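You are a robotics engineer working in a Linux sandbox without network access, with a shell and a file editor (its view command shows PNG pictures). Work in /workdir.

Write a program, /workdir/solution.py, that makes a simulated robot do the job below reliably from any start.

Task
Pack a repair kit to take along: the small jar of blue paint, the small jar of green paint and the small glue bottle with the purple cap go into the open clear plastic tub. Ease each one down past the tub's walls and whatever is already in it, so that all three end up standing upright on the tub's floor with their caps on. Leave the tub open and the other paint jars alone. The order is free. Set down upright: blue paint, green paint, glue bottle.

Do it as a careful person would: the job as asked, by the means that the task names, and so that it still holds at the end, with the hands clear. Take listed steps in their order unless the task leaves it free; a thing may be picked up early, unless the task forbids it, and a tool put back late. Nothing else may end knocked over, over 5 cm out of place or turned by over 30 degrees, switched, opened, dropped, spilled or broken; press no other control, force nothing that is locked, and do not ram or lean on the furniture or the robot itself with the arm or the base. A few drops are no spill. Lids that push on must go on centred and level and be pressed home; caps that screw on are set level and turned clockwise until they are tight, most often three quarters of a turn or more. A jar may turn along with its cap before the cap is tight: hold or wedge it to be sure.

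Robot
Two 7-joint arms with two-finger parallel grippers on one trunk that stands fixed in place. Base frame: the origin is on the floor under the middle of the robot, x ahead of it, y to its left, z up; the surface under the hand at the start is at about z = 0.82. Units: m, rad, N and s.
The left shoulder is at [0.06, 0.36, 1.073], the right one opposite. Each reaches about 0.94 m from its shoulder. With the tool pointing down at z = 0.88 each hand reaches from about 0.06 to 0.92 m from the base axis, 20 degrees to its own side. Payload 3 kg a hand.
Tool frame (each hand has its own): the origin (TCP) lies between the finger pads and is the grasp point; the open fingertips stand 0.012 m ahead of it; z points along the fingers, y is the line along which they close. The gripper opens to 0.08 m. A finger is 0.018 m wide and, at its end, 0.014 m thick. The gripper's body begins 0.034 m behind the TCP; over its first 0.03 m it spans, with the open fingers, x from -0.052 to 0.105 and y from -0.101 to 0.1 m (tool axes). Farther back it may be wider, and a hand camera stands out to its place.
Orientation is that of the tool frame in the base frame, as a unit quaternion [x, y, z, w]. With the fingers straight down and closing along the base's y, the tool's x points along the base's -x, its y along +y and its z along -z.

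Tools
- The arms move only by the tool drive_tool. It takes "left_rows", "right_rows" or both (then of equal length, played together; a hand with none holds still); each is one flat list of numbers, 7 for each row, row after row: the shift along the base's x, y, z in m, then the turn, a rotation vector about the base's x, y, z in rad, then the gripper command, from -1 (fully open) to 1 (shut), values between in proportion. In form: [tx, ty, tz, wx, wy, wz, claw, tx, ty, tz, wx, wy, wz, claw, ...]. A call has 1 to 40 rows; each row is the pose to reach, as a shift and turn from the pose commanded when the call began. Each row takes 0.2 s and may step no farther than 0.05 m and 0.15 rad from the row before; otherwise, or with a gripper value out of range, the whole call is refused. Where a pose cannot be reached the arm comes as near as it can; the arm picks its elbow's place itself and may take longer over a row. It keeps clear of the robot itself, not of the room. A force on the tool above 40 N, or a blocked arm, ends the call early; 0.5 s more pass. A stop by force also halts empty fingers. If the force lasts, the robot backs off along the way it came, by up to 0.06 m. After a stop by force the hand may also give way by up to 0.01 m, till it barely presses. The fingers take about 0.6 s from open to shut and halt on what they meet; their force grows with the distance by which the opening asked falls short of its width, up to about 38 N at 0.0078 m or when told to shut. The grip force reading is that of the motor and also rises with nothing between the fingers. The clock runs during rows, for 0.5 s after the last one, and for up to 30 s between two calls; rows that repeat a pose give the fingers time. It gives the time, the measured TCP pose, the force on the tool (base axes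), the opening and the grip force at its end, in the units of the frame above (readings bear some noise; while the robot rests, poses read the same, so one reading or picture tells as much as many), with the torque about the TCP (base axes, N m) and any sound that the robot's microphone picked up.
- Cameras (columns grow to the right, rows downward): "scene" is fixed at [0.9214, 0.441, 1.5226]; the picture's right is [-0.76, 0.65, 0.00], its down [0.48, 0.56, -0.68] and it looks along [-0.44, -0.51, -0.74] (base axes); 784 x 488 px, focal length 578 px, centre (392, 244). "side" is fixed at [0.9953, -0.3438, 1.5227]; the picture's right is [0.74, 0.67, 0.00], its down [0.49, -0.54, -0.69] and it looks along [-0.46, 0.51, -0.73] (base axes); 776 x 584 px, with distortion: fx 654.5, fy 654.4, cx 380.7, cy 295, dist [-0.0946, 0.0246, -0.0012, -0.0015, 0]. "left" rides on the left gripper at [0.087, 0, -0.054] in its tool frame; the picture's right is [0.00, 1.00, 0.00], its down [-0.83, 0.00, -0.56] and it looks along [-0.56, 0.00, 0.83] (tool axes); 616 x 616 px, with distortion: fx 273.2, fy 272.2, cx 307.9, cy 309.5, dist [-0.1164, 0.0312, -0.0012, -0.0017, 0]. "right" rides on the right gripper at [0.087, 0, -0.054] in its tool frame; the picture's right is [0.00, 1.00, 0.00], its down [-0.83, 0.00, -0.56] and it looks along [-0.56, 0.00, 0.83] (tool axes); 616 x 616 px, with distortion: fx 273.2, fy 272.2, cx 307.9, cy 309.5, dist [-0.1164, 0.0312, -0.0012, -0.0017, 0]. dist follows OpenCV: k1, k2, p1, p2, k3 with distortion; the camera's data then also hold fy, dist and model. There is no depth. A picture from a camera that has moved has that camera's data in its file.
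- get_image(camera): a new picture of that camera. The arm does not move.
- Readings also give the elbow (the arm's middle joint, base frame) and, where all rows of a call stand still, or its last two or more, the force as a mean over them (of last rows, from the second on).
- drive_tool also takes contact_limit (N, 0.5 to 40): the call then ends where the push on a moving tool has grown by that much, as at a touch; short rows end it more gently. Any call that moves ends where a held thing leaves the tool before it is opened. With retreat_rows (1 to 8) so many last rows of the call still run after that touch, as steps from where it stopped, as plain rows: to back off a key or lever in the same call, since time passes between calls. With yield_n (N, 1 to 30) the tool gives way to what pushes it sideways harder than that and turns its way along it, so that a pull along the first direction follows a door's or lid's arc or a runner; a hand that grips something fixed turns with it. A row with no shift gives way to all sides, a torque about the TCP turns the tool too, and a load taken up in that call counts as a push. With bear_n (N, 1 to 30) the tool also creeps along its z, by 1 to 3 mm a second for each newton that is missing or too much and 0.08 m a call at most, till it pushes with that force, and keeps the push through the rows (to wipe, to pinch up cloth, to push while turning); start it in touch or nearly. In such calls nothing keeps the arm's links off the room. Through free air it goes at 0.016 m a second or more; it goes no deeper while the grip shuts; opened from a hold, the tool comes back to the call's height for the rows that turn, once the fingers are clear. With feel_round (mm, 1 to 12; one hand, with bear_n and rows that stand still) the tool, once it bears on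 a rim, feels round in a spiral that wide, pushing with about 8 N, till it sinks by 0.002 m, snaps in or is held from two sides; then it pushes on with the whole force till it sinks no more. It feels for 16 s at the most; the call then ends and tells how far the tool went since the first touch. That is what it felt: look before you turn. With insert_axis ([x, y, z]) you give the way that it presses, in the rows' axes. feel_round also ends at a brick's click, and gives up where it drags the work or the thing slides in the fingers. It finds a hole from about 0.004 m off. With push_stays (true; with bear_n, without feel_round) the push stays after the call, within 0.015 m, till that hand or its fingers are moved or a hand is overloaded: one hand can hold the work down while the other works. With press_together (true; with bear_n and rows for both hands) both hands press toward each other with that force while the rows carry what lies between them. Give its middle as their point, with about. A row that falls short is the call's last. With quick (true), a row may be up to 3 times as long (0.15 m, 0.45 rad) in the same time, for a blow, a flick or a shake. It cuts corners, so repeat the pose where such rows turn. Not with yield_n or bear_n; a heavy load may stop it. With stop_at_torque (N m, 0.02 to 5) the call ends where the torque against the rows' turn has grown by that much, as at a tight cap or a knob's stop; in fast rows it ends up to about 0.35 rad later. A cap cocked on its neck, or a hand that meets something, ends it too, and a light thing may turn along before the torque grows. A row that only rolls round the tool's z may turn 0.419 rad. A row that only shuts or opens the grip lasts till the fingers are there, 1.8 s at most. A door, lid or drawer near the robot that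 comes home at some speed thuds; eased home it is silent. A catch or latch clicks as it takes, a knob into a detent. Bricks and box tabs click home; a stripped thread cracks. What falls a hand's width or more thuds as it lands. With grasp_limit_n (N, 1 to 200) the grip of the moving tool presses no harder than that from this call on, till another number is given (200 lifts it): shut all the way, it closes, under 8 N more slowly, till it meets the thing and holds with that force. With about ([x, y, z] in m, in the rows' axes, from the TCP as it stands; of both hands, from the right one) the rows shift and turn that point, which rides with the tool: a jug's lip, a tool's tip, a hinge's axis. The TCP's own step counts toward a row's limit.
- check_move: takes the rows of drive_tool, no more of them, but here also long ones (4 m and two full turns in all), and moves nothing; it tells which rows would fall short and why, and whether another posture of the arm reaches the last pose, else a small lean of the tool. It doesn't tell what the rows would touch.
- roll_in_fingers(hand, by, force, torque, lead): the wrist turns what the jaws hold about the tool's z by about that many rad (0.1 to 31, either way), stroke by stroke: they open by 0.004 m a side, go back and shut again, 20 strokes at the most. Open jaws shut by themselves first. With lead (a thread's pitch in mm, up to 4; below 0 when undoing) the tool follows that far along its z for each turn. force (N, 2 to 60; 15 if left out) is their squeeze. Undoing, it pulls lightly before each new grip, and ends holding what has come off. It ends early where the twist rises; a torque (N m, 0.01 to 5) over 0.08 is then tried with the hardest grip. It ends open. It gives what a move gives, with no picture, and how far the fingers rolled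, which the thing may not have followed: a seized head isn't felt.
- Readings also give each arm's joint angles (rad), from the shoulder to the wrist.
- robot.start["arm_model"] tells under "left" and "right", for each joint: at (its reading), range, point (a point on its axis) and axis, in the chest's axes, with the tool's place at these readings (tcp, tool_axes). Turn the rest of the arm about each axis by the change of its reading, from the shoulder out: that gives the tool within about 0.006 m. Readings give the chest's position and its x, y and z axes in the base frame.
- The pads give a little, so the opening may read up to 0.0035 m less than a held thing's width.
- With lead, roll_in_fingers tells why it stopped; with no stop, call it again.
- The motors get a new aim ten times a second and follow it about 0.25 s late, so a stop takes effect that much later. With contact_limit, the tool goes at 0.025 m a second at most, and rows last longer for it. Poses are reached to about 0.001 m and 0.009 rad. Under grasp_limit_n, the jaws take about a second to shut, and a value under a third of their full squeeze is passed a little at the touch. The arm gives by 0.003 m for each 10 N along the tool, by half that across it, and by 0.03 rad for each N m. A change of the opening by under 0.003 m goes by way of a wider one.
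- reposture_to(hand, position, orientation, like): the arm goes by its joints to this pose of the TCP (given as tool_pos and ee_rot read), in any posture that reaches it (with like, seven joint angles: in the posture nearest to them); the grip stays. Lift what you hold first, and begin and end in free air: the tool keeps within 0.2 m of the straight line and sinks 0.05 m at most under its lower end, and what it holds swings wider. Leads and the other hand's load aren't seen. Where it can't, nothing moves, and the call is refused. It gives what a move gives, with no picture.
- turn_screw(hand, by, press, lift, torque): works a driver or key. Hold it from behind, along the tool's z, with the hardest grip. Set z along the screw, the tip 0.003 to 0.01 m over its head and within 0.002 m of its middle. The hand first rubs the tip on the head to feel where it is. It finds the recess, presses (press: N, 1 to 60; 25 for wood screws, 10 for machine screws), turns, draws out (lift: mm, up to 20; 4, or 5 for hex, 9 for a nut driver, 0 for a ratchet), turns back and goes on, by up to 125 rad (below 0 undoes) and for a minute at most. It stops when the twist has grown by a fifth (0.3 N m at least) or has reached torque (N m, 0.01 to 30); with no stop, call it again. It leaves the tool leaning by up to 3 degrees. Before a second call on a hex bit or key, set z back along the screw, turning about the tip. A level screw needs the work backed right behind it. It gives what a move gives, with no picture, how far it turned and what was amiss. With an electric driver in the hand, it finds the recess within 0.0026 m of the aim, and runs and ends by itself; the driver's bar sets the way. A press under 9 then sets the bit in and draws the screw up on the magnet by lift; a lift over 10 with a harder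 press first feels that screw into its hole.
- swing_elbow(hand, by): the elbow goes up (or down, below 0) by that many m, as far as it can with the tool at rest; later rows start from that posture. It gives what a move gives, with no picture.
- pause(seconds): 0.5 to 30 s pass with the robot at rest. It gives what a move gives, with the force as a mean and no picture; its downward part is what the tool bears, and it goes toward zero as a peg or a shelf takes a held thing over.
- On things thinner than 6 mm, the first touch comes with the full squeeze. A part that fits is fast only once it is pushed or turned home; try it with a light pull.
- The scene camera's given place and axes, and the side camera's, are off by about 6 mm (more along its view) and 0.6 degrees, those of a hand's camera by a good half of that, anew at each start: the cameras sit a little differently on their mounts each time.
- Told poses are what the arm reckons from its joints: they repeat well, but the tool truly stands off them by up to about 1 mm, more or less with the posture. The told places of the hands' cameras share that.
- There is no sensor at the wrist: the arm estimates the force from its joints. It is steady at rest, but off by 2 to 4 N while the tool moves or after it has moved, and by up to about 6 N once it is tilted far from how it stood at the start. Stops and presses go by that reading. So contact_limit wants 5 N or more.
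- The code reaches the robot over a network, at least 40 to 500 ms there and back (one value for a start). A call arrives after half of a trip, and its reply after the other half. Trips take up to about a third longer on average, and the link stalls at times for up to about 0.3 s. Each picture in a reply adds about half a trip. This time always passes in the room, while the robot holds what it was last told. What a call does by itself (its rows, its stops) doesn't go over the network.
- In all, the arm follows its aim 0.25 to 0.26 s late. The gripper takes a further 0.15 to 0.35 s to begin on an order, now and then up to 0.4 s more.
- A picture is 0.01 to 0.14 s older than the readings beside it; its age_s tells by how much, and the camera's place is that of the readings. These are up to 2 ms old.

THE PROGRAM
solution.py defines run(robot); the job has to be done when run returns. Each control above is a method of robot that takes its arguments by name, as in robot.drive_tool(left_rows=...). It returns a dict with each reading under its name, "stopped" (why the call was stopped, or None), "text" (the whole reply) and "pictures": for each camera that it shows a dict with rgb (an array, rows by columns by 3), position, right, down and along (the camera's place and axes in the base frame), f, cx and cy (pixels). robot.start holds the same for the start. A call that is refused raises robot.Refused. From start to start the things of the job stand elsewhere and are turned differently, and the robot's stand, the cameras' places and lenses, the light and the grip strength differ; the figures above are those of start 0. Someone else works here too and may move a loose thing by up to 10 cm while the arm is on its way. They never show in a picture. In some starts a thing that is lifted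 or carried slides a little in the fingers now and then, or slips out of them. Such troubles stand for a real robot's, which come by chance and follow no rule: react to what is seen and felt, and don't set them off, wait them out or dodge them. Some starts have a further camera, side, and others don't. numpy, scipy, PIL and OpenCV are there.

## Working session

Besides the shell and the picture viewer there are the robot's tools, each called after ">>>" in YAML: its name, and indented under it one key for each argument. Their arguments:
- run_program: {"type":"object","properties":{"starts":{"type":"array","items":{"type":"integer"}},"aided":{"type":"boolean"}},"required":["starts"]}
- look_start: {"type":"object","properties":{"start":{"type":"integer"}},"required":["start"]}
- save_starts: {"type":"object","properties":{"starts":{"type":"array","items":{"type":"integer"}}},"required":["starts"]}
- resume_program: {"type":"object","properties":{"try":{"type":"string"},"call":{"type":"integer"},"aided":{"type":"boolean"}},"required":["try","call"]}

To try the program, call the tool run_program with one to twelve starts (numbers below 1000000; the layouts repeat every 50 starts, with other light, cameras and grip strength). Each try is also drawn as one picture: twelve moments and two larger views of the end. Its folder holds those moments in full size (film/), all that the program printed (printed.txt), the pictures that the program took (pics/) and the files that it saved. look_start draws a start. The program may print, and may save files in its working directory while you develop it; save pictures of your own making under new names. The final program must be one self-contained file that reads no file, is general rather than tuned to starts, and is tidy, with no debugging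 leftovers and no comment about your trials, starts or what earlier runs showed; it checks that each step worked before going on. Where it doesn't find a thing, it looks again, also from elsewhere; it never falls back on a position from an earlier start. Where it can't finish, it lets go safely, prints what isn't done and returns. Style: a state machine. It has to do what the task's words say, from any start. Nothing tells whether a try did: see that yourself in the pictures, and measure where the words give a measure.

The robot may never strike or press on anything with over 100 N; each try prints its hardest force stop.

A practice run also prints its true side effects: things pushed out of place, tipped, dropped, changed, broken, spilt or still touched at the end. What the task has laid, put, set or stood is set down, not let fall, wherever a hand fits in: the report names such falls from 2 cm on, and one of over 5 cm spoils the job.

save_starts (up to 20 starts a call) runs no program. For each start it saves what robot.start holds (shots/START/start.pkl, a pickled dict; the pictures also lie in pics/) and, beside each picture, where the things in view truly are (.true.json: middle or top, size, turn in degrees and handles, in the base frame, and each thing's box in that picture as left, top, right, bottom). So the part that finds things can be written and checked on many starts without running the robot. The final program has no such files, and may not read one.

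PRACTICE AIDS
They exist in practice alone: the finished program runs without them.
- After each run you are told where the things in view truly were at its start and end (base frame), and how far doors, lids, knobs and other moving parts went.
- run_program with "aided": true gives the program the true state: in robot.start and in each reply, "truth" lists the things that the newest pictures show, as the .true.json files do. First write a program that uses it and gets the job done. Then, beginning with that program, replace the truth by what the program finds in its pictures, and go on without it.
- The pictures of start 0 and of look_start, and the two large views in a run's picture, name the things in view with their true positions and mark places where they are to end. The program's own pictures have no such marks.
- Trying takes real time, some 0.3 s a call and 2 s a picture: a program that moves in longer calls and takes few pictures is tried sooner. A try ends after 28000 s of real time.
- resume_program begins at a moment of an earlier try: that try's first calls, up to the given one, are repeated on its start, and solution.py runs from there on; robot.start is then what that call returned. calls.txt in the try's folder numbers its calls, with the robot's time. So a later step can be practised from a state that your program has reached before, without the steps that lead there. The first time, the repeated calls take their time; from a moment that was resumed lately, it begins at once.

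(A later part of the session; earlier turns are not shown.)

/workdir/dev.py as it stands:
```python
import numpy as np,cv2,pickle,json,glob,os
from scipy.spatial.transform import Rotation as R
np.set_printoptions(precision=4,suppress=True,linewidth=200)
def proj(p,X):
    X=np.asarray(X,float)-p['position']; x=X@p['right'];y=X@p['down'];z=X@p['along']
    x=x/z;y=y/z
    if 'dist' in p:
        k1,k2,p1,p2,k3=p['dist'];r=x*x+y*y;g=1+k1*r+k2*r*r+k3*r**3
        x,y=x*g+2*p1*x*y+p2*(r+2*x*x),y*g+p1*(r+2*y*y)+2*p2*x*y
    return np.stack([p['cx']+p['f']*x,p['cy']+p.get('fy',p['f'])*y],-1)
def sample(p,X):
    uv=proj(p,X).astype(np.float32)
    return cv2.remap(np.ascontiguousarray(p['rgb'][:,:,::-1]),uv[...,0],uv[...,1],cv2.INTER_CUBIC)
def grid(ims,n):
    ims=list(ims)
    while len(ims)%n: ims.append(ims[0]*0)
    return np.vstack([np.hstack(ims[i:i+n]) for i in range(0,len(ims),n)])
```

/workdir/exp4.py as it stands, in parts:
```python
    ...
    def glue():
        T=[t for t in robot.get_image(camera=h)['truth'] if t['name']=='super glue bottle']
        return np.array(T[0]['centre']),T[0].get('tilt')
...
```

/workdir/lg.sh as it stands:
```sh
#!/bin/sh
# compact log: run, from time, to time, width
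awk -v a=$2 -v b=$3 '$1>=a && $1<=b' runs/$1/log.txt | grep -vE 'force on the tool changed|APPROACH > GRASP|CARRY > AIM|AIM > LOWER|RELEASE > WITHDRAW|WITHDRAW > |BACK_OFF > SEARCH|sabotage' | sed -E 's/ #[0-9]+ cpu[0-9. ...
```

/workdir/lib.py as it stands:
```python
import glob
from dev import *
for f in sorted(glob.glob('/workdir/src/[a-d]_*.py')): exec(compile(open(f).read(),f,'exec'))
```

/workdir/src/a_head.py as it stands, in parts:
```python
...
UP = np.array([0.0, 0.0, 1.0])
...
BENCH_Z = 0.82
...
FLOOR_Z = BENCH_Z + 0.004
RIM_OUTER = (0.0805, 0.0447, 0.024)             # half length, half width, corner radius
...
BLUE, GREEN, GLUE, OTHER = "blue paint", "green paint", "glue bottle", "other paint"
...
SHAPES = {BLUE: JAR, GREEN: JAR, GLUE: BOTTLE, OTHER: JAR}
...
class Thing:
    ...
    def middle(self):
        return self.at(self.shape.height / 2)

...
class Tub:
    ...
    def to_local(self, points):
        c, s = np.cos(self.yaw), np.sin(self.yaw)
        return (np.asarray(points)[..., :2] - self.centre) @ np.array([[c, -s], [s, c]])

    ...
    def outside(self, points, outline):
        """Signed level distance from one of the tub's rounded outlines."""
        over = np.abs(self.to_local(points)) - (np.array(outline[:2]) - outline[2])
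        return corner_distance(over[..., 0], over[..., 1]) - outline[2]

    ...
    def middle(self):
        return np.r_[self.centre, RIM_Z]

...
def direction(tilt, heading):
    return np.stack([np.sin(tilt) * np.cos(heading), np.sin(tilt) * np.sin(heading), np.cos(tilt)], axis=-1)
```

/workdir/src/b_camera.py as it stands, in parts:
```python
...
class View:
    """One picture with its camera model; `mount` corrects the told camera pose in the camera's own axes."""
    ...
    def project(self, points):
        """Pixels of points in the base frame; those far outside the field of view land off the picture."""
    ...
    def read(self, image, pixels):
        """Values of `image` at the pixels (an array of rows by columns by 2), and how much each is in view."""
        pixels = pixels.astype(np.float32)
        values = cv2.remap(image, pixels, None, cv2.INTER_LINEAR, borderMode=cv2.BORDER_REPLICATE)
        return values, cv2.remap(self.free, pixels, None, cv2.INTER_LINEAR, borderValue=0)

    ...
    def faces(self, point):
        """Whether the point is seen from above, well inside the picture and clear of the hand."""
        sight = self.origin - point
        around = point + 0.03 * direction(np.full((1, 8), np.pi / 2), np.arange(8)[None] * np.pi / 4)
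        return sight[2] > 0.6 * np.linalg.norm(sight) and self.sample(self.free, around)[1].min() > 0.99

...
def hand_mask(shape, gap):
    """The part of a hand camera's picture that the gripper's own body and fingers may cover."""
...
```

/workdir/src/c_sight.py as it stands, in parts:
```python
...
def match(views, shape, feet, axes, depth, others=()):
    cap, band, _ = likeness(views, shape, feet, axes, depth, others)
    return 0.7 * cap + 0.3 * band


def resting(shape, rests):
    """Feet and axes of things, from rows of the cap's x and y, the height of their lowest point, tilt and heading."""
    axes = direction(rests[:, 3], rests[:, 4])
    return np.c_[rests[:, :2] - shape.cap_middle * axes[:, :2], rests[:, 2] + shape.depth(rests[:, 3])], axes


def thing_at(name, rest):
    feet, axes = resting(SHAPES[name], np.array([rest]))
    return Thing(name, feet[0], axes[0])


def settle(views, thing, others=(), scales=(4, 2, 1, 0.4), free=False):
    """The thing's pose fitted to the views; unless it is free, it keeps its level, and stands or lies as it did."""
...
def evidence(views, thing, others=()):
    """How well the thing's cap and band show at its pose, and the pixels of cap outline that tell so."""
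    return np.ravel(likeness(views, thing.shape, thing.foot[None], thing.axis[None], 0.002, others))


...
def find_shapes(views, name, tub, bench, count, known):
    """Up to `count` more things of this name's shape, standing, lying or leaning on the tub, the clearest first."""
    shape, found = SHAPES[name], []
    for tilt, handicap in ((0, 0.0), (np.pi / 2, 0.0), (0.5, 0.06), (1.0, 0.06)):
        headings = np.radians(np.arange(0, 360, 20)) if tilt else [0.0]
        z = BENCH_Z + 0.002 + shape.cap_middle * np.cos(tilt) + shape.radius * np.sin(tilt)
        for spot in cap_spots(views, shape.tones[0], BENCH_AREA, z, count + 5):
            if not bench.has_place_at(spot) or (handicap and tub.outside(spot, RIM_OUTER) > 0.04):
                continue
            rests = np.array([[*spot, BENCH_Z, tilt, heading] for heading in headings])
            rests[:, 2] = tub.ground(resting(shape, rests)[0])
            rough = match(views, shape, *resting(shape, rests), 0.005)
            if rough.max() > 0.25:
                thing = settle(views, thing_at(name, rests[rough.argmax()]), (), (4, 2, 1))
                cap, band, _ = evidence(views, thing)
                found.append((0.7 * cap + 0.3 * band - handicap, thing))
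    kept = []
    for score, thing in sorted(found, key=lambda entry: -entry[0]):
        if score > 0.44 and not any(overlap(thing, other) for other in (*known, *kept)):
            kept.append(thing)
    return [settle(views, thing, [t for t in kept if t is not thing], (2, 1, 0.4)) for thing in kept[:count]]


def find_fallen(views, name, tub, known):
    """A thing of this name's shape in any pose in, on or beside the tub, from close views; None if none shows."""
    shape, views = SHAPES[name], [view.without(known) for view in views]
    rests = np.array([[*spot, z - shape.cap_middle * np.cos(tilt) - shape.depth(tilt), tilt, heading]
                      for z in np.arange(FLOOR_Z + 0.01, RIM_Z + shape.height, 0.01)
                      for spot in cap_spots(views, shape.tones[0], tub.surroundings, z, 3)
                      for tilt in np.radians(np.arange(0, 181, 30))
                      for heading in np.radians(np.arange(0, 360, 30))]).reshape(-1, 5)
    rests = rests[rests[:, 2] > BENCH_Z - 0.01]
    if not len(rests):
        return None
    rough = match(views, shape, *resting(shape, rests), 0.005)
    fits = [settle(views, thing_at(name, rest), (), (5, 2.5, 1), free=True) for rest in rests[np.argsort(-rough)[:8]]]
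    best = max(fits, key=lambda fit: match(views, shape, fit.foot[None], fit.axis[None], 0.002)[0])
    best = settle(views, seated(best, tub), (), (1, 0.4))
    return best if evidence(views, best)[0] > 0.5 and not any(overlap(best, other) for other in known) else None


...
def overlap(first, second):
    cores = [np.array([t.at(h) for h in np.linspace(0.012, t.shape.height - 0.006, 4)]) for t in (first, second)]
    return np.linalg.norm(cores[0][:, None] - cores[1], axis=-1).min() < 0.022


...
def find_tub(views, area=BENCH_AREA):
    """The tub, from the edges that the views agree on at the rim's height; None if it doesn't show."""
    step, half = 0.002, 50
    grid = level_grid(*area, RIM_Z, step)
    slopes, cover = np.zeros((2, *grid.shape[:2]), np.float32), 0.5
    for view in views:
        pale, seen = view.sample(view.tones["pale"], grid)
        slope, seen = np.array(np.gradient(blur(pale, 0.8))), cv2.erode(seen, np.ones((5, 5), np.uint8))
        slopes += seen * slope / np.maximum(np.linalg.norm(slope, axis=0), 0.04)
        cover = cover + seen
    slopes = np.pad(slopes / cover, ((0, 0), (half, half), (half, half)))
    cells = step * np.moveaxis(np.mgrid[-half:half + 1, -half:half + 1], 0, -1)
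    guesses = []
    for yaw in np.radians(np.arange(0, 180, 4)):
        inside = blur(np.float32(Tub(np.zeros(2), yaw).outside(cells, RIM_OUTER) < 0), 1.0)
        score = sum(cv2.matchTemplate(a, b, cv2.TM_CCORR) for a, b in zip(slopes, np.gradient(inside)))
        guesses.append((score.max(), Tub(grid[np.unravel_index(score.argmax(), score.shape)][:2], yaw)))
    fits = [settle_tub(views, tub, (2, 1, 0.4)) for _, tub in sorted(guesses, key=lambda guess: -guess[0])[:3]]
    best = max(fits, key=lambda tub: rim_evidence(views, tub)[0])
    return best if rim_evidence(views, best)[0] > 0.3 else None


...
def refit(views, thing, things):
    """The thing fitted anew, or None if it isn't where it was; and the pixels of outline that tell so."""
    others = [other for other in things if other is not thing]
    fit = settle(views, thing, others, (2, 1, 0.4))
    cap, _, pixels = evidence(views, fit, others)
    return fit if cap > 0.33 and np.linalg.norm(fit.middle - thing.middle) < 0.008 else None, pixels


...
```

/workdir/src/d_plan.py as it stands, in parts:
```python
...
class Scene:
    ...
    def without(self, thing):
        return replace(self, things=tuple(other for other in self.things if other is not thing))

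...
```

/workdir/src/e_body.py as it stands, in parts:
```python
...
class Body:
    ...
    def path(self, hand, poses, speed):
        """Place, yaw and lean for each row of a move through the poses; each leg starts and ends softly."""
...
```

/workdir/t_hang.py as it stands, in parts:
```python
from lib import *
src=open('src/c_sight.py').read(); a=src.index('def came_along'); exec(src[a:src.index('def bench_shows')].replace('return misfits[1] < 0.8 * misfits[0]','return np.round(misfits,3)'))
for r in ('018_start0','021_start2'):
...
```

>>> run_program:
  starts: [100,103,106,109,114,116,117,119,126,129]
  aided: true

```text
start 100: the program ran to its end; ended at 298 s after 153 calls; force stops 0; side effects: none; picture: runs/034_start100/film.png
truly, at the start (base frame, m): slate blue paint pot middle [0.7, 0.25, 0.845], turned -90.0 degrees; carry box top [0.668, 0.1, 0.824], turned -78.0 degrees; moss green paint pot middle [0.7, -0.13, 0.845], turned -90.0 degrees; super glue bottle middle [0.66, -0.23, 0.862], turned -90.0 degrees; yellow ochre pot lid middle [0.66, 0.35, 0.868], turned -90.0 degrees; super glue cap middle [0.66, -0.23, 0.892], turned -90.0 degrees; slate blue pot lid middle [0.7, 0.25, 0.868], turned -90.0 degrees; yellow ochre paint pot middle [0.66, 0.35, 0.845], turned -90.0 degrees; moss green pot lid middle [0.7, -0.13, 0.868], turned -90.0 degrees; storage tub middle [0.668, 0.1, 0.85], turned -78.0 degrees; lid middle [0.68, -0.5, 0.833], turned -90.0 degrees; rusty model barrier middle [0.85, 0.51, 0.829], turned -90.0 degrees; pigment dish middle [0.85, -0.24, 0.826], turned -90.0 degrees; primer spray button middle [0.88, -0.535, 0.972], slid to -0.0 (shut 0.0, open 0.003); pencil middle [0.94, 0.315, 0.824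], turned 2.0 degrees; scouring sponge middle [0.88, -0.43, 0.836]
truly, at the end (base frame, m): slate blue paint pot middle [0.661, 0.139, 0.849], turned -133.0 degrees; carry box top [0.67, 0.1, 0.824], turned -79.0 degrees; moss green paint pot middle [0.671, 0.098, 0.849], turned 41.0 degrees; super glue bottle middle [0.676, 0.058, 0.866], turned -40.0 degrees; yellow ochre pot lid middle [0.66, 0.35, 0.868], turned -90.0 degrees; lid middle [0.68, -0.5, 0.833], turned -90.0 degrees; yellow ochre paint pot middle [0.66, 0.35, 0.845], turned -90.0 degrees; primer spray button middle [0.88, -0.535, 0.972], slid to -0.0 (shut 0.0, open 0.003)
truly, parts that move: primer spray button slides from 0 (shut) to 3 (open) mm: -0 at the start, -0 to -0 on the way, -0 at the end; height gauge head slides from 0 (shut) to 95 (open) mm: 60 at the start, 60 to 60 on the way, 60 at the end
All three stand in the tub.

start 103: the program ran to its end; ended at 168 s after 90 calls; force stops 0; side effects: none; picture: runs/034_start103/film.png
truly, at the start (base frame, m): slate blue paint pot middle [0.75, 0.3, 0.845], turned -90.0 degrees; carry box top [0.65, 0.1, 0.824], turned 99.0 degrees; moss green paint pot middle [0.75, -0.08, 0.845], turned -90.0 degrees; super glue bottle middle [0.71, -0.18, 0.862], turned -90.0 degrees; super glue cap middle [0.71, -0.18, 0.892], turned -90.0 degrees; moss green pot lid middle [0.75, -0.08, 0.868], turned -90.0 degrees; lid middle [0.73, -0.45, 0.833], turned -90.0 degrees; storage tub middle [0.65, 0.1, 0.85], turned 99.0 degrees; pigment dish middle [0.9, -0.19, 0.826], turned -90.0 degrees; slate blue pot lid middle [0.75, 0.3, 0.868], turned -90.0 degrees; yellow ochre pot lid middle [0.71, 0.4, 0.868],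 turned -90.0 degrees; yellow ochre paint pot middle [0.71, 0.4, 0.845], turned -90.0 degrees; scouring sponge middle [0.93, -0.38, 0.836]; primer can middle [0.93, -0.485, 0.891], turned -90.0 degrees; brown paint dish middle [0.99, -0.19, 0.826], turned -90.0 degrees; red paint brush middle [0.98, -0.26, 0.825], turned 0.0 degrees
truly, at the end (base frame, m): slate blue paint pot middle [0.644, 0.141, 0.849], turned -140.0 degrees; carry box top [0.651, 0.101, 0.824], turned 98.0 degrees; moss green paint pot middle [0.65, 0.1, 0.849], turned -73.0 degrees; super glue bottle middle [0.657, 0.06, 0.866], turned -50.0 degrees; yellow ochre pot lid middle [0.71, 0.4, 0.868], turned -90.0 degrees; yellow ochre paint pot middle [0.71, 0.4, 0.845], turned -90.0 degrees; lid middle [0.73, -0.45, 0.833], turned -90.0 degrees; slate blue pot lid middle [0.644, 0.141, 0.872], turned -140.0 degrees
truly, parts that move: primer spray button slides from 0 (shut) to 3 (open) mm: -0 at the start, -0 to -0 on the way, -0 at the end
All three stand in the tub.

start 106: the program ran to its end; ended at 311 s after 163 calls; force stops 0; side effects: none; picture: runs/034_start106/film.png
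truly, at the start (base frame, m): slate blue paint pot middle [0.75, 0.3, 0.845], turned -90.0 degrees; carry box top [0.789, 0.173, 0.824], turned -87.0 degrees; moss green paint pot middle [0.75, -0.08, 0.845], turned -90.0 degrees; super glue bottle middle [0.71, -0.18, 0.862], turned -90.0 degrees; super glue cap middle [0.71, -0.18, 0.892], turned -90.0 degrees; yellow ochre pot lid middle [0.71, 0.4, 0.868], turned -90.0 degrees; slate blue pot lid middle [0.75, 0.3, 0.868], turned -90.0 degrees; yellow ochre paint pot middle [0.71, 0.4, 0.845], turned -90.0 degrees; moss green pot lid middle [0.75, -0.08, 0.868], turned -90.0 degrees; storage tub middle [0.789, 0.173, 0.85], turned -87.0 degrees; pigment dish middle [0.9, -0.19, 0.826], turned -90.0 degrees
truly, at the end (base frame, m): slate blue paint pot middle [0.789, 0.176, 0.849], turned -81.0 degrees; carry box top [0.79, 0.175, 0.824], turned -88.0 degrees; moss green paint pot middle [0.788, 0.219, 0.849], turned 168.0 degrees; super glue bottle middle [0.791, 0.134, 0.866], turned -90.0 degrees; yellow ochre pot lid middle [0.71, 0.4, 0.868], turned -90.0 degrees; yellow ochre paint pot middle [0.71, 0.4, 0.845], turned -90.0 degrees; lid middle [0.73, -0.45, 0.833], turned -90.0 degrees
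truly, parts that move: primer spray button slides from 0 (shut) to 3 (open) mm: -0 at the start, -0 to -0 on the way, -0 at the end
All three stand in the tub.

start 109: the program ran to its end; ended at 498 s after 356 calls; force stops 0; side effects: pot slate blue tipped; pot slate blue was dropped, not set down; picture: runs/034_start109/film.png
truly, at the start (base frame, m): slate blue paint pot middle [0.8, 0.25, 0.845], turned -90.0 degrees; carry box top [0.746, 0.115, 0.824], turned -26.0 degrees; moss green paint pot middle [0.8, -0.13, 0.845], turned -90.0 degrees; super glue bottle middle [0.76, -0.23, 0.862], turned -90.0 degrees; super glue cap middle [0.76, -0.23, 0.892], turned -90.0 degrees; moss green pot lid middle [0.8, -0.13, 0.868], turned -90.0 degrees; yellow ochre pot lid middle [0.76, 0.35, 0.868], turned -90.0 degrees; slate blue pot lid middle [0.8, 0.25, 0.868], turned -90.0 degrees; yellow ochre paint pot middle [0.76, 0.35, 0.845], turned -90.0 degrees; lid middle [0.78, -0.5, 0.833], turned -90.0 degrees; storage tub middle [0.746, 0.115, 0.85], turned -26.0 degrees; pigment dish middle [0.95, -0.24, 0.826], turned -90.0 degrees
truly, at the end (base frame, m): slate blue paint pot middle [0.777, 0.177, 0.837], turned -18.0 degrees; carry box top [0.746, 0.115, 0.824], turned -26.0 degrees; moss green paint pot middle [0.8, -0.13, 0.845], turned -90.0 degrees; super glue bottle middle [0.76, -0.23, 0.862], turned -90.0 degrees; yellow ochre pot lid middle [0.76, 0.35, 0.868], turned -90.0 degrees; lid middle [0.78, -0.5, 0.833], turned -90.0 degrees; yellow ochre paint pot middle [0.76, 0.35, 0.845], turned -90.0 degrees; super glue cap middle [0.76, -0.23, 0.892], turned -90.0 degrees
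truly, parts that move: primer spray button slides from 0 (shut) to 3 (open) mm: -0 at the start, -0 to -0 on the way, -0 at the end
Not set down upright in the tub: blue paint, green paint, glue bottle

start 114: the program ran to its end; ended at 181 s after 109 calls; force stops 0; side effects: none; picture: runs/034_start114/film.png
truly, at the start (base frame, m): slate blue paint pot middle [0.8, 0.25, 0.845], turned -90.0 degrees; carry box top [0.706, 0.0, 0.824], turned 129.0 degrees; moss green paint pot middle [0.8, -0.13, 0.845], turned -90.0 degrees; super glue bottle middle [0.76, -0.23, 0.862], turned -90.0 degrees; yellow ochre pot lid middle [0.76, 0.35, 0.868], turned -90.0 degrees; slate blue pot lid middle [0.8, 0.25, 0.868], turned -90.0 degrees; super glue cap middle [0.76, -0.23, 0.892], turned -90.0 degrees; yellow ochre paint pot middle [0.76, 0.35, 0.845], turned -90.0 degrees; storage tub middle [0.706, 0.0, 0.85], turned 129.0 degrees; moss green pot lid middle [0.8, -0.13, 0.868], turned -90.0 degrees
truly, at the end (base frame, m): slate blue paint pot middle [0.68, 0.031, 0.849], turned -129.0 degrees; carry box top [0.706, 0.0, 0.824], turned 129.0 degrees; moss green paint pot middle [0.704, -0.001, 0.849], turned -120.0 degrees; super glue bottle middle [0.731, -0.033, 0.866], turned -138.0 degrees; yellow ochre pot lid middle [0.76, 0.35, 0.868], turned -90.0 degrees; lid middle [0.78, -0.5, 0.833], turned -90.0 degrees; yellow ochre paint pot middle [0.76, 0.35, 0.845], turned -90.0 degrees
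truly, parts that move: primer spray button slides from 0 (shut) to 3 (open) mm: -0 at the start, -0 to -0 on the way, -0 at the end
All three stand in the tub.

start 116: the program ran to its end; ended at 681 s after 373 calls; force stops 0; side effects: none; picture: runs/034_start116/film.png
truly, at the start (base frame, m): slate blue paint pot middle [0.7, 0.3, 0.845], turned -90.0 degrees; carry box top [0.729, 0.075, 0.824], turned -177.0 degrees; moss green paint pot middle [0.7, -0.08, 0.845], turned -90.0 degrees; super glue bottle middle [0.66, -0.18, 0.862], turned -90.0 degrees; super glue cap middle [0.66, -0.18, 0.892], turned -90.0 degrees; slate blue pot lid middle [0.7, 0.3, 0.868], turned -90.0 degrees; yellow ochre pot lid middle [0.66, 0.4, 0.868], turned -90.0 degrees; yellow ochre paint pot middle [0.66, 0.4, 0.845], turned -90.0 degrees; moss green pot lid middle [0.7, -0.08, 0.868], turned -90.0 degrees; storage tub middle [0.729, 0.075, 0.85], turned -177.0 degrees
truly, at the end (base frame, m): slate blue paint pot middle [0.732, 0.074, 0.849], turned 118.0 degrees; carry box top [0.73, 0.074, 0.824], turned -176.0 degrees; moss green paint pot middle [0.691, 0.072, 0.849], turned 52.0 degrees; super glue bottle middle [0.772, 0.077, 0.866], turned -63.0 degrees; yellow ochre pot lid middle [0.66, 0.4, 0.868], turned -90.0 degrees; yellow ochre paint pot middle [0.66, 0.4, 0.845], turned -90.0 degrees; lid middle [0.68, -0.45, 0.833], turned -90.0 degrees; primer spray button middle [0.88, -0.485, 0.972], slid to -0.0 (shut 0.0, open 0.003)
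truly, parts that move: primer spray button slides from 0 (shut) to 3 (open) mm: -0 at the start, -0 to -0 on the way, -0 at the end; height gauge head slides from 0 (shut) to 95 (open) mm: 60 at the start, 60 to 60 on the way, 60 at the end
All three stand in the tub.

start 117: the program ran to its end; ended at 268 s after 144 calls; force stops 0; side effects: none; picture: runs/034_start117/film.png
truly, at the start (base frame, m): slate blue paint pot middle [0.75, 0.3, 0.845], turned -90.0 degrees; carry box top [0.745, 0.008, 0.824], turned 9.0 degrees; moss green paint pot middle [0.75, -0.08, 0.845], turned -90.0 degrees; super glue bottle middle [0.71, -0.18, 0.862], turned -90.0 degrees; super glue cap middle [0.71, -0.18, 0.892], turned -90.0 degrees; moss green pot lid middle [0.75, -0.08, 0.868], turned -90.0 degrees; slate blue pot lid middle [0.75, 0.3, 0.868], turned -90.0 degrees; yellow ochre pot lid middle [0.71, 0.4, 0.868], turned -90.0 degrees; lid middle [0.73, -0.45, 0.833], turned -90.0 degrees; storage tub middle [0.745, 0.008, 0.85], turned 9.0 degrees; yellow ochre paint pot middle [0.71, 0.4, 0.845], turned -90.0 degrees; pigment dish middle [0.9, -0.19, 0.826], turned -90.0 degrees
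truly, at the end (base frame, m): slate blue paint pot middle [0.745, 0.007, 0.849], turned -119.0 degrees; carry box top [0.745, 0.008, 0.824], turned 8.0 degrees; moss green paint pot middle [0.704, 0.003, 0.849], turned -151.0 degrees; super glue bottle middle [0.787, 0.012, 0.866], turned -48.0 degrees; yellow ochre pot lid middle [0.71, 0.4, 0.868], turned -90.0 degrees; yellow ochre paint pot middle [0.71, 0.4, 0.845], turned -90.0 degrees; lid middle [0.73, -0.45, 0.833], turned -90.0 degrees
truly, parts that move: primer spray button slides from 0 (shut) to 3 (open) mm: -0 at the start, -0 to -0 on the way, -0 at the end
All three stand in the tub.

start 119: the program ran to its end; ended at 205 s after 109 calls; force stops 0; side effects: none; picture: runs/034_start119/film.png
truly, at the start (base frame, m): slate blue paint pot middle [0.8, 0.2, 0.845], turned -90.0 degrees; carry box top [0.759, 0.053, 0.824], turned -156.0 degrees; moss green paint pot middle [0.8, -0.18, 0.845], turned -90.0 degrees; super glue bottle middle [0.76, -0.28, 0.862], turned -90.0 degrees; yellow ochre pot lid middle [0.76, 0.3, 0.868], turned -90.0 degrees; slate blue pot lid middle [0.8, 0.2, 0.868], turned -90.0 degrees; storage tub middle [0.759, 0.053, 0.85], turned -156.0 degrees; yellow ochre paint pot middle [0.76, 0.3, 0.845], turned -90.0 degrees; super glue cap middle [0.76, -0.28, 0.892], turned -90.0 degrees; moss green pot lid middle [0.8, -0.18, 0.868], turned -90.0 degrees
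truly, at the end (base frame, m): slate blue paint pot middle [0.756, 0.053, 0.849], turned -100.0 degrees; carry box top [0.759, 0.053, 0.824], turned -156.0 degrees; moss green paint pot middle [0.793, 0.069, 0.849], turned -80.0 degrees; super glue bottle middle [0.719, 0.036, 0.866], turned 18.0 degrees; lid middle [0.78, -0.55, 0.833], turned -90.0 degrees; yellow ochre pot lid middle [0.76, 0.3, 0.868], turned -90.0 degrees; yellow ochre paint pot middle [0.76, 0.3, 0.845], turned -90.0 degrees
truly, parts that move: primer spray button slides from 0 (shut) to 3 (open) mm: -0 at the start, -0 to -0 on the way, -0 at the end
All three stand in the tub.

start 126: the program ran to its end; ended at 306 s after 145 calls; force stops 0; side effects: none; picture: runs/034_start126/film.png
truly, at the start (base frame, m): slate blue paint pot middle [0.8, 0.25, 0.845], turned -90.0 degrees; carry box top [0.781, 0.105, 0.824], turned 19.0 degrees; moss green paint pot middle [0.8, -0.13, 0.845], turned -90.0 degrees; super glue bottle middle [0.76, -0.23, 0.862], turned -90.0 degrees; slate blue pot lid middle [0.8, 0.25, 0.868], turned -90.0 degrees; yellow ochre pot lid middle [0.76, 0.35, 0.868], turned -90.0 degrees; yellow ochre paint pot middle [0.76, 0.35, 0.845], turned -90.0 degrees; storage tub middle [0.781, 0.105, 0.85], turned 19.0 degrees; super glue cap middle [0.76, -0.23, 0.892], turned -90.0 degrees; moss green pot lid middle [0.8, -0.13, 0.868], turned -90.0 degrees
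truly, at the end (base frame, m): slate blue paint pot middle [0.82, 0.122, 0.849], turned 13.0 degrees; carry box top [0.781, 0.107, 0.824], turned 19.0 degrees; moss green paint pot middle [0.78, 0.106, 0.849], turned 0.0 degrees; super glue bottle middle [0.745, 0.093, 0.866], turned -20.0 degrees; yellow ochre pot lid middle [0.76, 0.35, 0.868], turned -90.0 degrees; lid middle [0.78, -0.5, 0.833], turned -90.0 degrees; yellow ochre paint pot middle [0.76, 0.35, 0.845], turned -90.0 degrees
All three stand in the tub.

start 129: the program ran to its end; ended at 549 s after 301 calls; force stops 0; side effects: super glue tipped; super glue was dropped, not set down; picture: runs/034_start129/film.png
truly, at the start (base frame, m): slate blue paint pot middle [0.8, 0.25, 0.845], turned -90.0 degrees; carry box top [0.798, -0.006, 0.824], turned 46.0 degrees; moss green paint pot middle [0.8, -0.13, 0.845], turned -90.0 degrees; super glue bottle middle [0.76, -0.23, 0.862], turned -90.0 degrees; super glue cap middle [0.76, -0.23, 0.892], turned -90.0 degrees; yellow ochre pot lid middle [0.76, 0.35, 0.868], turned -90.0 degrees; slate blue pot lid middle [0.8, 0.25, 0.868], turned -90.0 degrees; yellow ochre paint pot middle [0.76, 0.35, 0.845], turned -90.0 degrees; moss green pot lid middle [0.8, -0.13, 0.868], turned -90.0 degrees; storage tub middle [0.798, -0.006, 0.85], turned 46.0 degrees; lid middle [0.78, -0.5, 0.833], turned -90.0 degrees
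truly, at the end (base frame, m): slate blue paint pot middle [0.796, -0.003, 0.849], turned -110.0 degrees; carry box top [0.797, -0.005, 0.824], turned 45.0 degrees; moss green paint pot middle [0.765, -0.035, 0.849], turned 118.0 degrees; super glue bottle middle [0.763, -0.014, 0.891], turned 31.0 degrees; super glue cap middle [0.747, 0.011, 0.891], turned 31.0 degrees; slate blue pot lid middle [0.796, -0.003, 0.872], turned -110.0 degrees; moss green pot lid middle [0.765, -0.035, 0.872], turned 118.0 degrees; storage tub middle [0.797, -0.005, 0.85], turned 45.0 degrees; glued barrier post middle [1.03, 0.041, 0.832], turned -100.0 degrees; glued barrier rail middle [1.04, 0.109, 0.836], turned -106.0 degrees; yellow ochre pot lid middle [0.76, 0.35, 0.868], turned -90.0 degrees; yellow ochre paint pot middle [0.76, 0.35, 0.845], turned -90.0 degrees; cutting mat middle [1.065, 0.05, 0.821], turned -90.0 degrees; glued barrier post middle [1.066, 0.175, 0.832], turned -106.0 degrees; pigment dish middle [0.95, -0.24, 0.826], turned -90.0 degrees; barrier rail middle [1.122, 0.125, 0.825], turned -89.0 degrees
truly, parts that move: primer spray button slides from 0 (shut) to 3 (open) mm: -0 at the start, -0 to -0 on the way, -0 at the end
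The robot refused a call: row 1 steps farther than a row can; nothing moved
Not set down upright in the tub: green paint, glue bottle
```

```bash
cd /workdir; ./lg.sh 034_start109 30 110 150 | head -22; echo; ./lg.sh 034_start129 150 560 130 | grep -vE "LOWER > REL|GRASP > CARRY|INSPECT > PLAN" | head -70
```

```text
38.0 GRASP > CARRY gap .0309 dz -.5 in hand None
38.0 stop stopped in row 8 (left hand): the held thing left the tool; the comman [.8008, .2501, .9564] [.3, -1.4, -.2] .0
40.5 CARRY > BACK_OFF 
47.4 SEARCH > INSPECT tub[.745 .116]154 gre[.8 -.129] glu[.76 -.229] blu[.776 .175]t90h-107
53.9 INSPECT > SEARCH tub[.745 .115]155 gre[.8 -.129] glu[.76 -.229] blu[.776 .175]t90h-107
65.1 SEARCH > INSPECT tub[.745 .115]154 gre[.8 -.129] glu[.76 -.229] blu[.776 .175]t90h-107
71.8 INSPECT > SEARCH tub[.746 .115]154 gre[.8 -.129] glu[.76 -.229] blu[.776 .175]t90h-107
80.3 SEARCH > INSPECT tub[.745 .116]154 gre[.799 -.13] glu[.76 -.229] blu[.777 .175]t90h-108
87.2 INSPECT > SEARCH tub[.746 .116]154 gre[.799 -.13] glu[.76 -.229] blu[.777 .175]t90h-108
92.9 SEARCH > INSPECT tub[.745 .116]154 gre[.799 -.129] glu[.76 -.229] blu[.776 .175]t90h-108
99.2 INSPECT > SEARCH tub[.745 .116]154 gre[.799 -.129] glu[.76 -.229] blu[.776 .175]t90h-108

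153.0 !moved tub [.798, -.006, .85] -> [.797, -.005, .85] yaw 45.0 tilt 0
161.1 TAKE_TUB > TIP_OUT gap .0081 tub [.797, -.005, .85] 45.0 0
186.1 TIP_OUT > RETURN_TUB gap .0073 tub [.752, .096, 1.007] 100.0 55
200.6 RETURN_TUB > SEARCH gap .0199 tub [.796, -.005, .85] 45.0 0
208.3 SEARCH > INSPECT tub[.794 -.005]46 glu[.76 -.229] blu[.718 .05] gre[.724 .22]t90h93
215.1 PLAN > APPROACH blue left c101.0 h.048 open.052 pick[336. 18.] place[336. 18.] goal[.795 -.004 .824] tilt0
227.1 !slid blue [33. 1. 102.] was [9. 1. 25.] tilt 0 gap .0 tcp [.7936, -.0038, .9561] t 230.6
227.1 !landed [-. .003] .849 tilt 0 yaw rel -156.0
233.2 CARRY > BACK_OFF 
240.2 SEARCH > INSPECT tub[.795 -.004]45 glu[.76 -.229] gre[.723 .22]t90h92 blu[.793 -.003]
247.2 PLAN > APPROACH blue left c101.0 h.048 open.052 pick[335. 18.] place[335. 18.] goal[.795 -.004 .824] tilt0
274.2 PLAN > APPROACH green left c10.7 h.048 open.052 pick[92. -45.] place[295. 45.] goal[.73 .08 .82] tilt0
315.7 PLAN > APPROACH green right c3.8 h.048 open.052 pick[395. 10.] place[45. 10.] goal[.765 -.033 .824] tilt0
345.0 PLAN > APPROACH glue right c2.3 h.066 open.040 pick[375. 25.] place[385. 25.] goal[.826 .025 .824] tilt0
357.1 !slid glue [107. -10. 59.] was [11. -. 25.] tilt 90 gap .0 tcp [.8244, .025, .9902] t 361.1
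357.1 !landed [-.03 .018] .891 tilt 90 yaw rel -14.0
363.8 CARRY > BACK_OFF 
370.6 SEARCH > LOOK_ROUND tub[.794 -.005]46 blu[.794 -.001] gre[.765 -.033]
383.5 LOOK_ROUND > SEARCH tub[.794 -.005]46 blu[.794 -.001] gre[.765 -.033]
396.2 SEARCH > LOOK_ROUND tub[.795 -.004]45 blu[.795 -.001]
408.9 LOOK_ROUND > SEARCH tub[.795 -.004]45 blu[.795 -.001] oth[.767 -.027]t163h-111z.867
421.4 SEARCH > LOOK_ROUND tub[.795 -.004]46 blu[.795 -.002]
434.5 LOOK_ROUND > SEARCH tub[.795 -.004]46 blu[.795 -.002] oth[.767 -.029]t145h-71z.847
444.9 SEARCH > LOOK_ROUND tub[.795 -.004]45 blu[.795 -.002]
458.1 LOOK_ROUND > INSPECT tub[.795 -.004]45 blu[.795 -.002] oth[.763 -.024]t150h-87z.852
463.6 INSPECT > SEARCH tub[.795 -.004]45 blu[.795 -.002] oth[.763 -.024]t150h-87z.852
475.3 SEARCH > LOOK_ROUND tub[.795 -.004]45 blu[.794 -.]
488.0 LOOK_ROUND > INSPECT tub[.795 -.004]45 blu[.794 -.] oth[.764 -.03]t169h-78z.870 glu[.731 .035]t90h-59z.881
493.4 check: right hand would fall short: row 12 (row 12: the arm is stretched; short by .059 m and .942 rad; another posture of t
499.7 check: right hand would fall short: row 12 (row 12: the arm is stretched; short by .065 m and 1.03 rad; another posture of t
499.7 PLAN > APPROACH other right c19.0 h.022 open.054 pick[99. 40.] place[90. -50.] goal[.74 -.203 .837] tilt90
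504.5 APPROACH > BACK_OFF 
515.5 SEARCH > LOOK_ROUND tub[.795 -.005]46 blu[.795 -.003] glu[.732 .042]t90h-70z.881
528.7 LOOK_ROUND > INSPECT tub[.795 -.005]46 blu[.795 -.003] glu[.732 .042]t90h-70z.881 oth[.764 -.027]t154h-85z.850
538.9 PLAN > APPROACH other right c19.5 h.022 open.040 pick[93. 27.] place[270. -34.] goal[.74 -.256 .837] tilt90
548.0 refused drive_tool row 1 steps farther than a row can; nothing moved
548.0 GRASP > FINISH gap .0395 dz 120.4 in hand None
549.3 FINISH > END 
549.3 END {'blue': ([.796, -.003, .849], 0), 'green': ([.765, -.035, .849], 0), 'glue': ([.763, -.014, .891], 90), 'other': ([.76,
```

```bash
cd /workdir && cat t_view.py | head -30; cat > t_109.py <<'E'
from lib import *
def load(run):
    S=pickle.load(open(f'runs/{run}/shots.pkl','rb'));M=pickle.load(open(f'runs/{run}/mounts.pkl','rb'))
    return S,lambda i:View(S[i][1],M[S[i][0]][0],hand_mask(S[i][1]['rgb'].shape,S[i][2][S[i][0]+'_finger_gap']))
if __name__=='__main__':
    S,V=load('034_start109');I=[i for i,s in enumerate(S) if s[3]=='INSPECT'];print(I[:6])
    blue=thing_at(BLUE,[*(np.array([.776,.175])+.021*direction(np.pi/2,np.radians(-107))[:2]),BENCH_Z,np.pi/2,np.radians(-107)])
    for i in I[1:4]:
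        v=V(i);f=settle([v],blue,(),(2,1,.4));print(i,f.middle.round(3),evidence([v],f),v.faces(blue.middle),v.origin.round(2))
    v=V(I[1]);c=v.project(blue.middle).astype(int);cv2.imwrite('v.png',cv2.resize(v.rgb[max(c[1]-90,0):c[1]+90,max(c[0]-110,0):c[0]+110,::-1],None,fx=2,fy=2))
E
python3 t_109.py
```

```text
from dev import *
import sys
out=sys.argv[1]; ims=[]
for spec in sys.argv[2:]:
    run,idx=spec.split(':')
    S=pickle.load(open(f'runs/{run}/shots.pkl','rb'))
    for i in idx.split(','):
        sel=[S[int(i)]] if i.isdigit() else [s for s in S if s[3].startswith(i)][:1]
        for s in sel:
            im=np.ascontiguousarray(s[1]['rgb'][:,:,::-1]); im=cv2.resize(im,(616,616)) if im.shape[0]!=616 else im.copy()
            cv2.putText(im,f'{run} {s[0]} {s[3]}',(5,600),0,.6,(0,255,255),2); ims.append(im[:, :])
cv2.imwrite(out,grid(ims,3))
[10, 16, 23, 30, 35, 42]
16 [0.776 0.176 0.837] [  0.2391   0.5199 110.8928] True [0.68 0.16 1.05]
23 [0.776 0.175 0.837] [ 0.2986  0.4672 75.4359] True [0.67 0.11 1.05]
30 [0.776 0.176 0.837] [  0.3157   0.514  111.0002] True [0.69 0.16 1.05][ WARN:0@1.239] global loadsave.cpp:1063 imwrite_ Unsupported depth image for selected encoder is fallbacked to CV_8U.
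```

View /workdir/v.png

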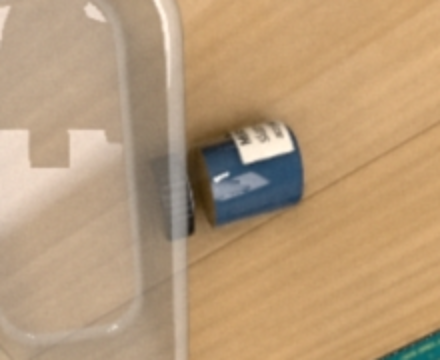

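```bash
cd /workdir && cat > t_129.py <<'E'
from t_109 import *
S,V=load('034_start129');I=[i for i,s in enumerate(S) if s[3]=='LOOK_ROUND'];print(I)
tub=Tub(np.array([.795,-.004]),np.radians(46));blue=Thing(BLUE,np.array([.795,-.002,FLOOR_Z]),UP);green=Thing(GREEN,np.array([.765,-.035,FLOOR_Z]),UP)
ax=np.r_[np.array([.747,.011])-[.763,-.014],0];ax/=np.linalg.norm(ax);glue=Thing(GLUE,np.array([.763,-.014,.891])-.042*ax,ax)
if __name__=='__main__':
    ims=[]
    for i in I[:4]:
        v=V(i);c=v.project(glue.middle).astype(int);ims.append(cv2.getRectSubPix(v.rgb[...,::-1].astype(np.uint8),(220,220),tuple(map(float,c))))
    cv2.imwrite('v.png',np.hstack(ims))
    for k in range(0,len(I),4):
        views=[V(i) for i in I[k:k+4]];f=settle(views,glue,(),(2,1,.4),free=True)
        g=find_fallen(views,GLUE,tub,[blue,green])
        print(f.middle.round(3),evidence(views,f).round(2),'masked',evidence([v.without([blue,green]) for v in views],f).round(2),g and (g.middle.round(3),g.tilt,g.heading),overlap(f,green),evidence(views,green,[blue,f]).round(2))
E
python3 t_129.py
```

```text
[58, 59, 60, 61, 68, 69, 70, 71, 78, 79, 80, 81, 86, 87, 88, 89, 97, 98, 99, 100, 109, 110, 111, 112]
[ 0.761 -0.013  0.891] [  0.95   0.6  797.58] masked [  0.92   0.92 477.  ] (array([ 0.761, -0.014,  0.894]), 1.5707963267948966, 2.1103951023931953) False [  0.82  -0.08 150.63]
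[ 0.761 -0.011  0.891] [  0.92   0.63 864.86] masked [  0.91   0.86 772.81] (array([ 0.76 , -0.012,  0.894]), 1.5707963267948966, 2.1023951023931953) False [  0.42  -0.07 141.63]
[ 0.761 -0.013  0.891] [  0.91   0.55 798.07] masked [  0.85   0.91 479.82] None False [  0.82  -0.09 160.07]
[ 0.761 -0.013  0.891] [  0.95   0.57 791.55] masked [  0.92   0.92 473.91] (array([ 0.761, -0.014,  0.894]), 1.5707963267948966, 2.1103951023931953) False [  0.83  -0.08 151.48]
[ 0.761 -0.012  0.891] [  0.91   0.68 871.12] masked [  0.91   0.86 777.94] (array([ 0.76 , -0.012,  0.894]), 1.5707963267948966, 2.1183951023931953) False [  0.41  -0.08 122.39]
[ 0.761 -0.013  0.891] [  0.93   0.59 798.24] masked [  0.9    0.92 475.78] (array([0.732, 0.022, 0.927]), 2.845592653589793, -0.3995987755982987) False [  0.82  -0.06 160.12]
```

View /workdir/v.png

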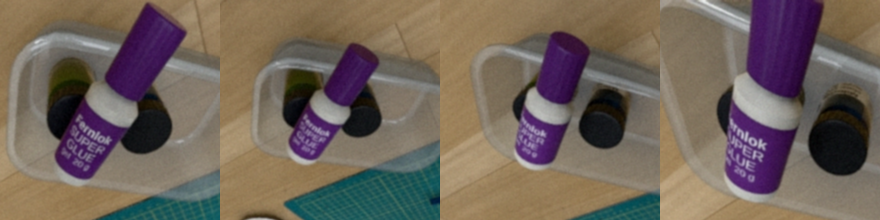

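```bash
cd /workdir && cat > t_fallen.py <<'E'
# find_fallen on all saved LOOK_ROUND sets: each kit thing near the tub is hidden from the known list in turn
from t_109 import *
from multiprocessing import Pool
import time,sys,os
NM={BLUE:('slate blue paint pot','slate blue pot lid'),GREEN:('moss green paint pot','moss green pot lid'),GLUE:('super glue bottle','super glue cap')}
def build():
    out=[]
    for f in sorted(glob.glob('runs/0[23]*_start*/shots.pkl')):
        run=f.split('/')[1]
        try: S,V=load(run)
        except Exception: continue
        I=[i for i,s in enumerate(S) if s[3]=='LOOK_ROUND'];last=None
        for k in range(0,len(I)-3,4):
            W={t['name']:t for i in I[k:k+4] for t in S[i][4]};things={}
            if 'storage tub' not in W: continue
            tub=Tub(np.array(W['storage tub']['centre'][:2]),np.radians(W['storage tub']['yaw']))
            for n,(b,c) in NM.items():
                if b in W and c in W:
                    ax=np.array(W[c]['centre'])-W[b]['centre'];ax/=np.linalg.norm(ax);things[n]=(np.array(W[b]['centre'])-ax*(.042 if n==GLUE else .025),ax)
            for n,(foot,ax) in things.items():
                th=Thing(n,foot,ax)
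                if tub.outside(th.middle,RIM_OUTER)<.05 and (not th.upright or th.level>.83): out.append((run,I[k:k+4],n,things,(tub.centre,tub.yaw)))
    return out
def trial(a):
    run,I,n,things,tub=a;S,V=load(run);views=[V(i) for i in I];del S;tub=Tub(*tub);th=Thing(n,*things[n]);R=[]
    for j in range(2):
        t0=time.process_time();tb=Tub(tub.centre+.0011*j,tub.yaw);g=find_fallen(views,n,tb,[Thing(m,*v) for m,v in things.items() if m!=n]);dt=time.process_time()-t0
        R.append('-' if g is None else '+' if np.linalg.norm(g.middle-th.middle)<.007 and g.axis@th.axis>.95 else 'X')
    return ''.join(R),dt,f'{run} {I[0]} {n[:5]} loc{tub.to_local(th.middle).round(3)} t{np.degrees(th.tilt):.0f} z{th.level:.3f}'
if __name__=='__main__':
    if not os.path.exists('fallen.pkl'): pickle.dump(build(),open('fallen.pkl','wb'))
    A=pickle.load(open('fallen.pkl','rb'))
    with Pool(2) as p: R=p.map(trial,A,1)
    for r,dt,s in R:
        if r!='++': print(r,s)
    al=''.join(r[0] for r in R);print(len(A),{c:al.count(c) for c in '+-X'},'cpu',np.mean([r[1] for r in R]).round(1))
E
time python3 t_fallen.py
```

```text
+X 030_start63 52 blue  loc[-0.001  0.007] t90 z0.824
X+ 034_start116 43 green loc[ 0.039 -0.005] t90 z0.824
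+- 034_start129 78 glue  loc[-0.03  0.02] t90 z0.878
+X 034_start129 109 glue  loc[-0.03  0.02] t90 z0.878
12 {'+': 20, '-': 1, 'X': 3} cpu 2.2
real	0m43.189s
user	0m56.356s
sys	0m3.706s
```

```bash
cd /workdir && python3 - <<'E'
p='src/c_sight.py';s=open(p).read()
old=s[s.index("    rough = match(views, shape, *resting(shape, rests), 0.005)\n    fits ="):s.index("    best = max(fits, key=lambda fit: match(views, shape, fit.foot")]
new='''    guesses = []
    for rest in rests[np.argsort(-match(views, shape, *resting(shape, rests), 0.005))[:300]]:
        guess = thing_at(name, rest)
        if all(np.linalg.norm(guess.middle - other.middle) > 0.012 or guess.axis @ other.axis < 0.8 for other in guesses):
            guesses.append(guess)
    fits = [settle(views, guess, (), (5, 2.5, 1), free=True) for guess in guesses[:20]]
'''
s=s.replace(old,new)
s=s.replace('''    cap, _, pixels = evidence(views, fit, others)
    return fit if cap > 0.33 and np.linalg.norm(fit.middle - thing.middle) < 0.008 else None, pixels
''','''    cap, band, pixels = evidence(views, fit, others)
    shows = cap > 0.33 or (cap > 0.15 and band > 0.35)
    return fit if shows and np.linalg.norm(fit.middle - thing.middle) < 0.008 else None, pixels
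''')
open(p,'w').write(s)
E
time python3 t_fallen.py
```

```text
XX 030_start63 52 blue  loc[-0.001  0.007] t90 z0.824
+X 034_start116 43 green loc[ 0.039 -0.005] t90 z0.824
+- 034_start129 58 glue  loc[-0.03  0.02] t90 z0.878
12 {'+': 20, '-': 1, 'X': 3} cpu 5.3
real	1m18.657s
user	2m9.185s
sys	0m1.084s
```

```bash
cd /workdir && cat > t_f2.py <<'E'
from t_fallen import *
A=pickle.load(open('fallen.pkl','rb'));ims=[]
for key,j in((('030_start63',52),0),(('034_start116',43),1),(('034_start129',58),1)):
    run,I,n,things,tub=[a for a in A if (a[0],a[1][0])==key][0];S,V=load(run);views=[V(i) for i in I];tub=Tub(tub[0]+.0011*j,tub[1]);th=Thing(n,*things[n]);known=[Thing(m,*v) for m,v in things.items() if m!=n]
    mv=[v.without(known) for v in views];shape=SHAPES[n];log=[]
    _s=settle
    def settle2(v,t,o=(),sc=(4,2,1,.4),free=False):
        f=_s(v,t,o,sc,free);log.append(f);return f
    find_fallen.__globals__['settle']=settle2;g=find_fallen(views,n,tub,known);find_fallen.__globals__['settle']=_s
    d=lambda f:f'{tub.to_local(f.middle).round(3)} t{np.degrees(f.tilt):.0f} h{np.degrees(f.heading):.0f} z{f.level:.3f} {evidence(mv,f).round(2)}'
    print(key,'true',d(_s(mv,th,(),(1,.4),True)));print('   out',d(log[-1]))
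    for f in sorted(log[:-1],key=lambda f:-match(mv,shape,f.foot[None],f.axis[None],.002)[0])[:3]: print('     ',d(f))
E
python3 t_f2.py
```

```text
('030_start63', 52) true [-0.002  0.006] t94 h-1 z0.822 [  0.91   0.07 300.59]
   out [-0.002  0.006] t125 h-1 z0.824 [  0.9    0.18 272.85]
      [-0.002  0.006] t126 h-2 z0.824 [  0.89   0.19 270.44]
      [-0.002  0.006] t126 h-2 z0.825 [  0.89   0.18 271.27]
      [-0.001  0.008] t85 h0 z0.819 [  0.89   0.11 308.85]
('034_start116', 43) true [ 0.038 -0.004] t90 h95 z0.822 [  0.57   0.21 432.32]
   out [ 0.037 -0.001] t110 h99 z0.824 [  0.61   0.2  424.52]
      [ 0.037 -0.001] t110 h99 z0.823 [  0.62   0.2  422.78]
      [ 0.036 -0.001] t111 h99 z0.824 [  0.61   0.21 424.69]
      [ 0.037 -0.001] t111 h100 z0.825 [  0.61   0.2  426.52]
('034_start129', 58) true [-0.033  0.02 ] t89 h121 z0.877 [  0.92   0.91 481.61]
   out [-0.033  0.023] t90 h122 z0.881 [  0.41   0.83 531.  ]
      [-0.033  0.019] t89 h122 z0.877 [  0.95   0.89 474.66]
      [-0.033  0.018] t88 h122 z0.876 [  0.91   0.87 455.39]
      [-0.02   0.073] t94 h-59 z0.877 [  0.94  -0.02 446.01]
```

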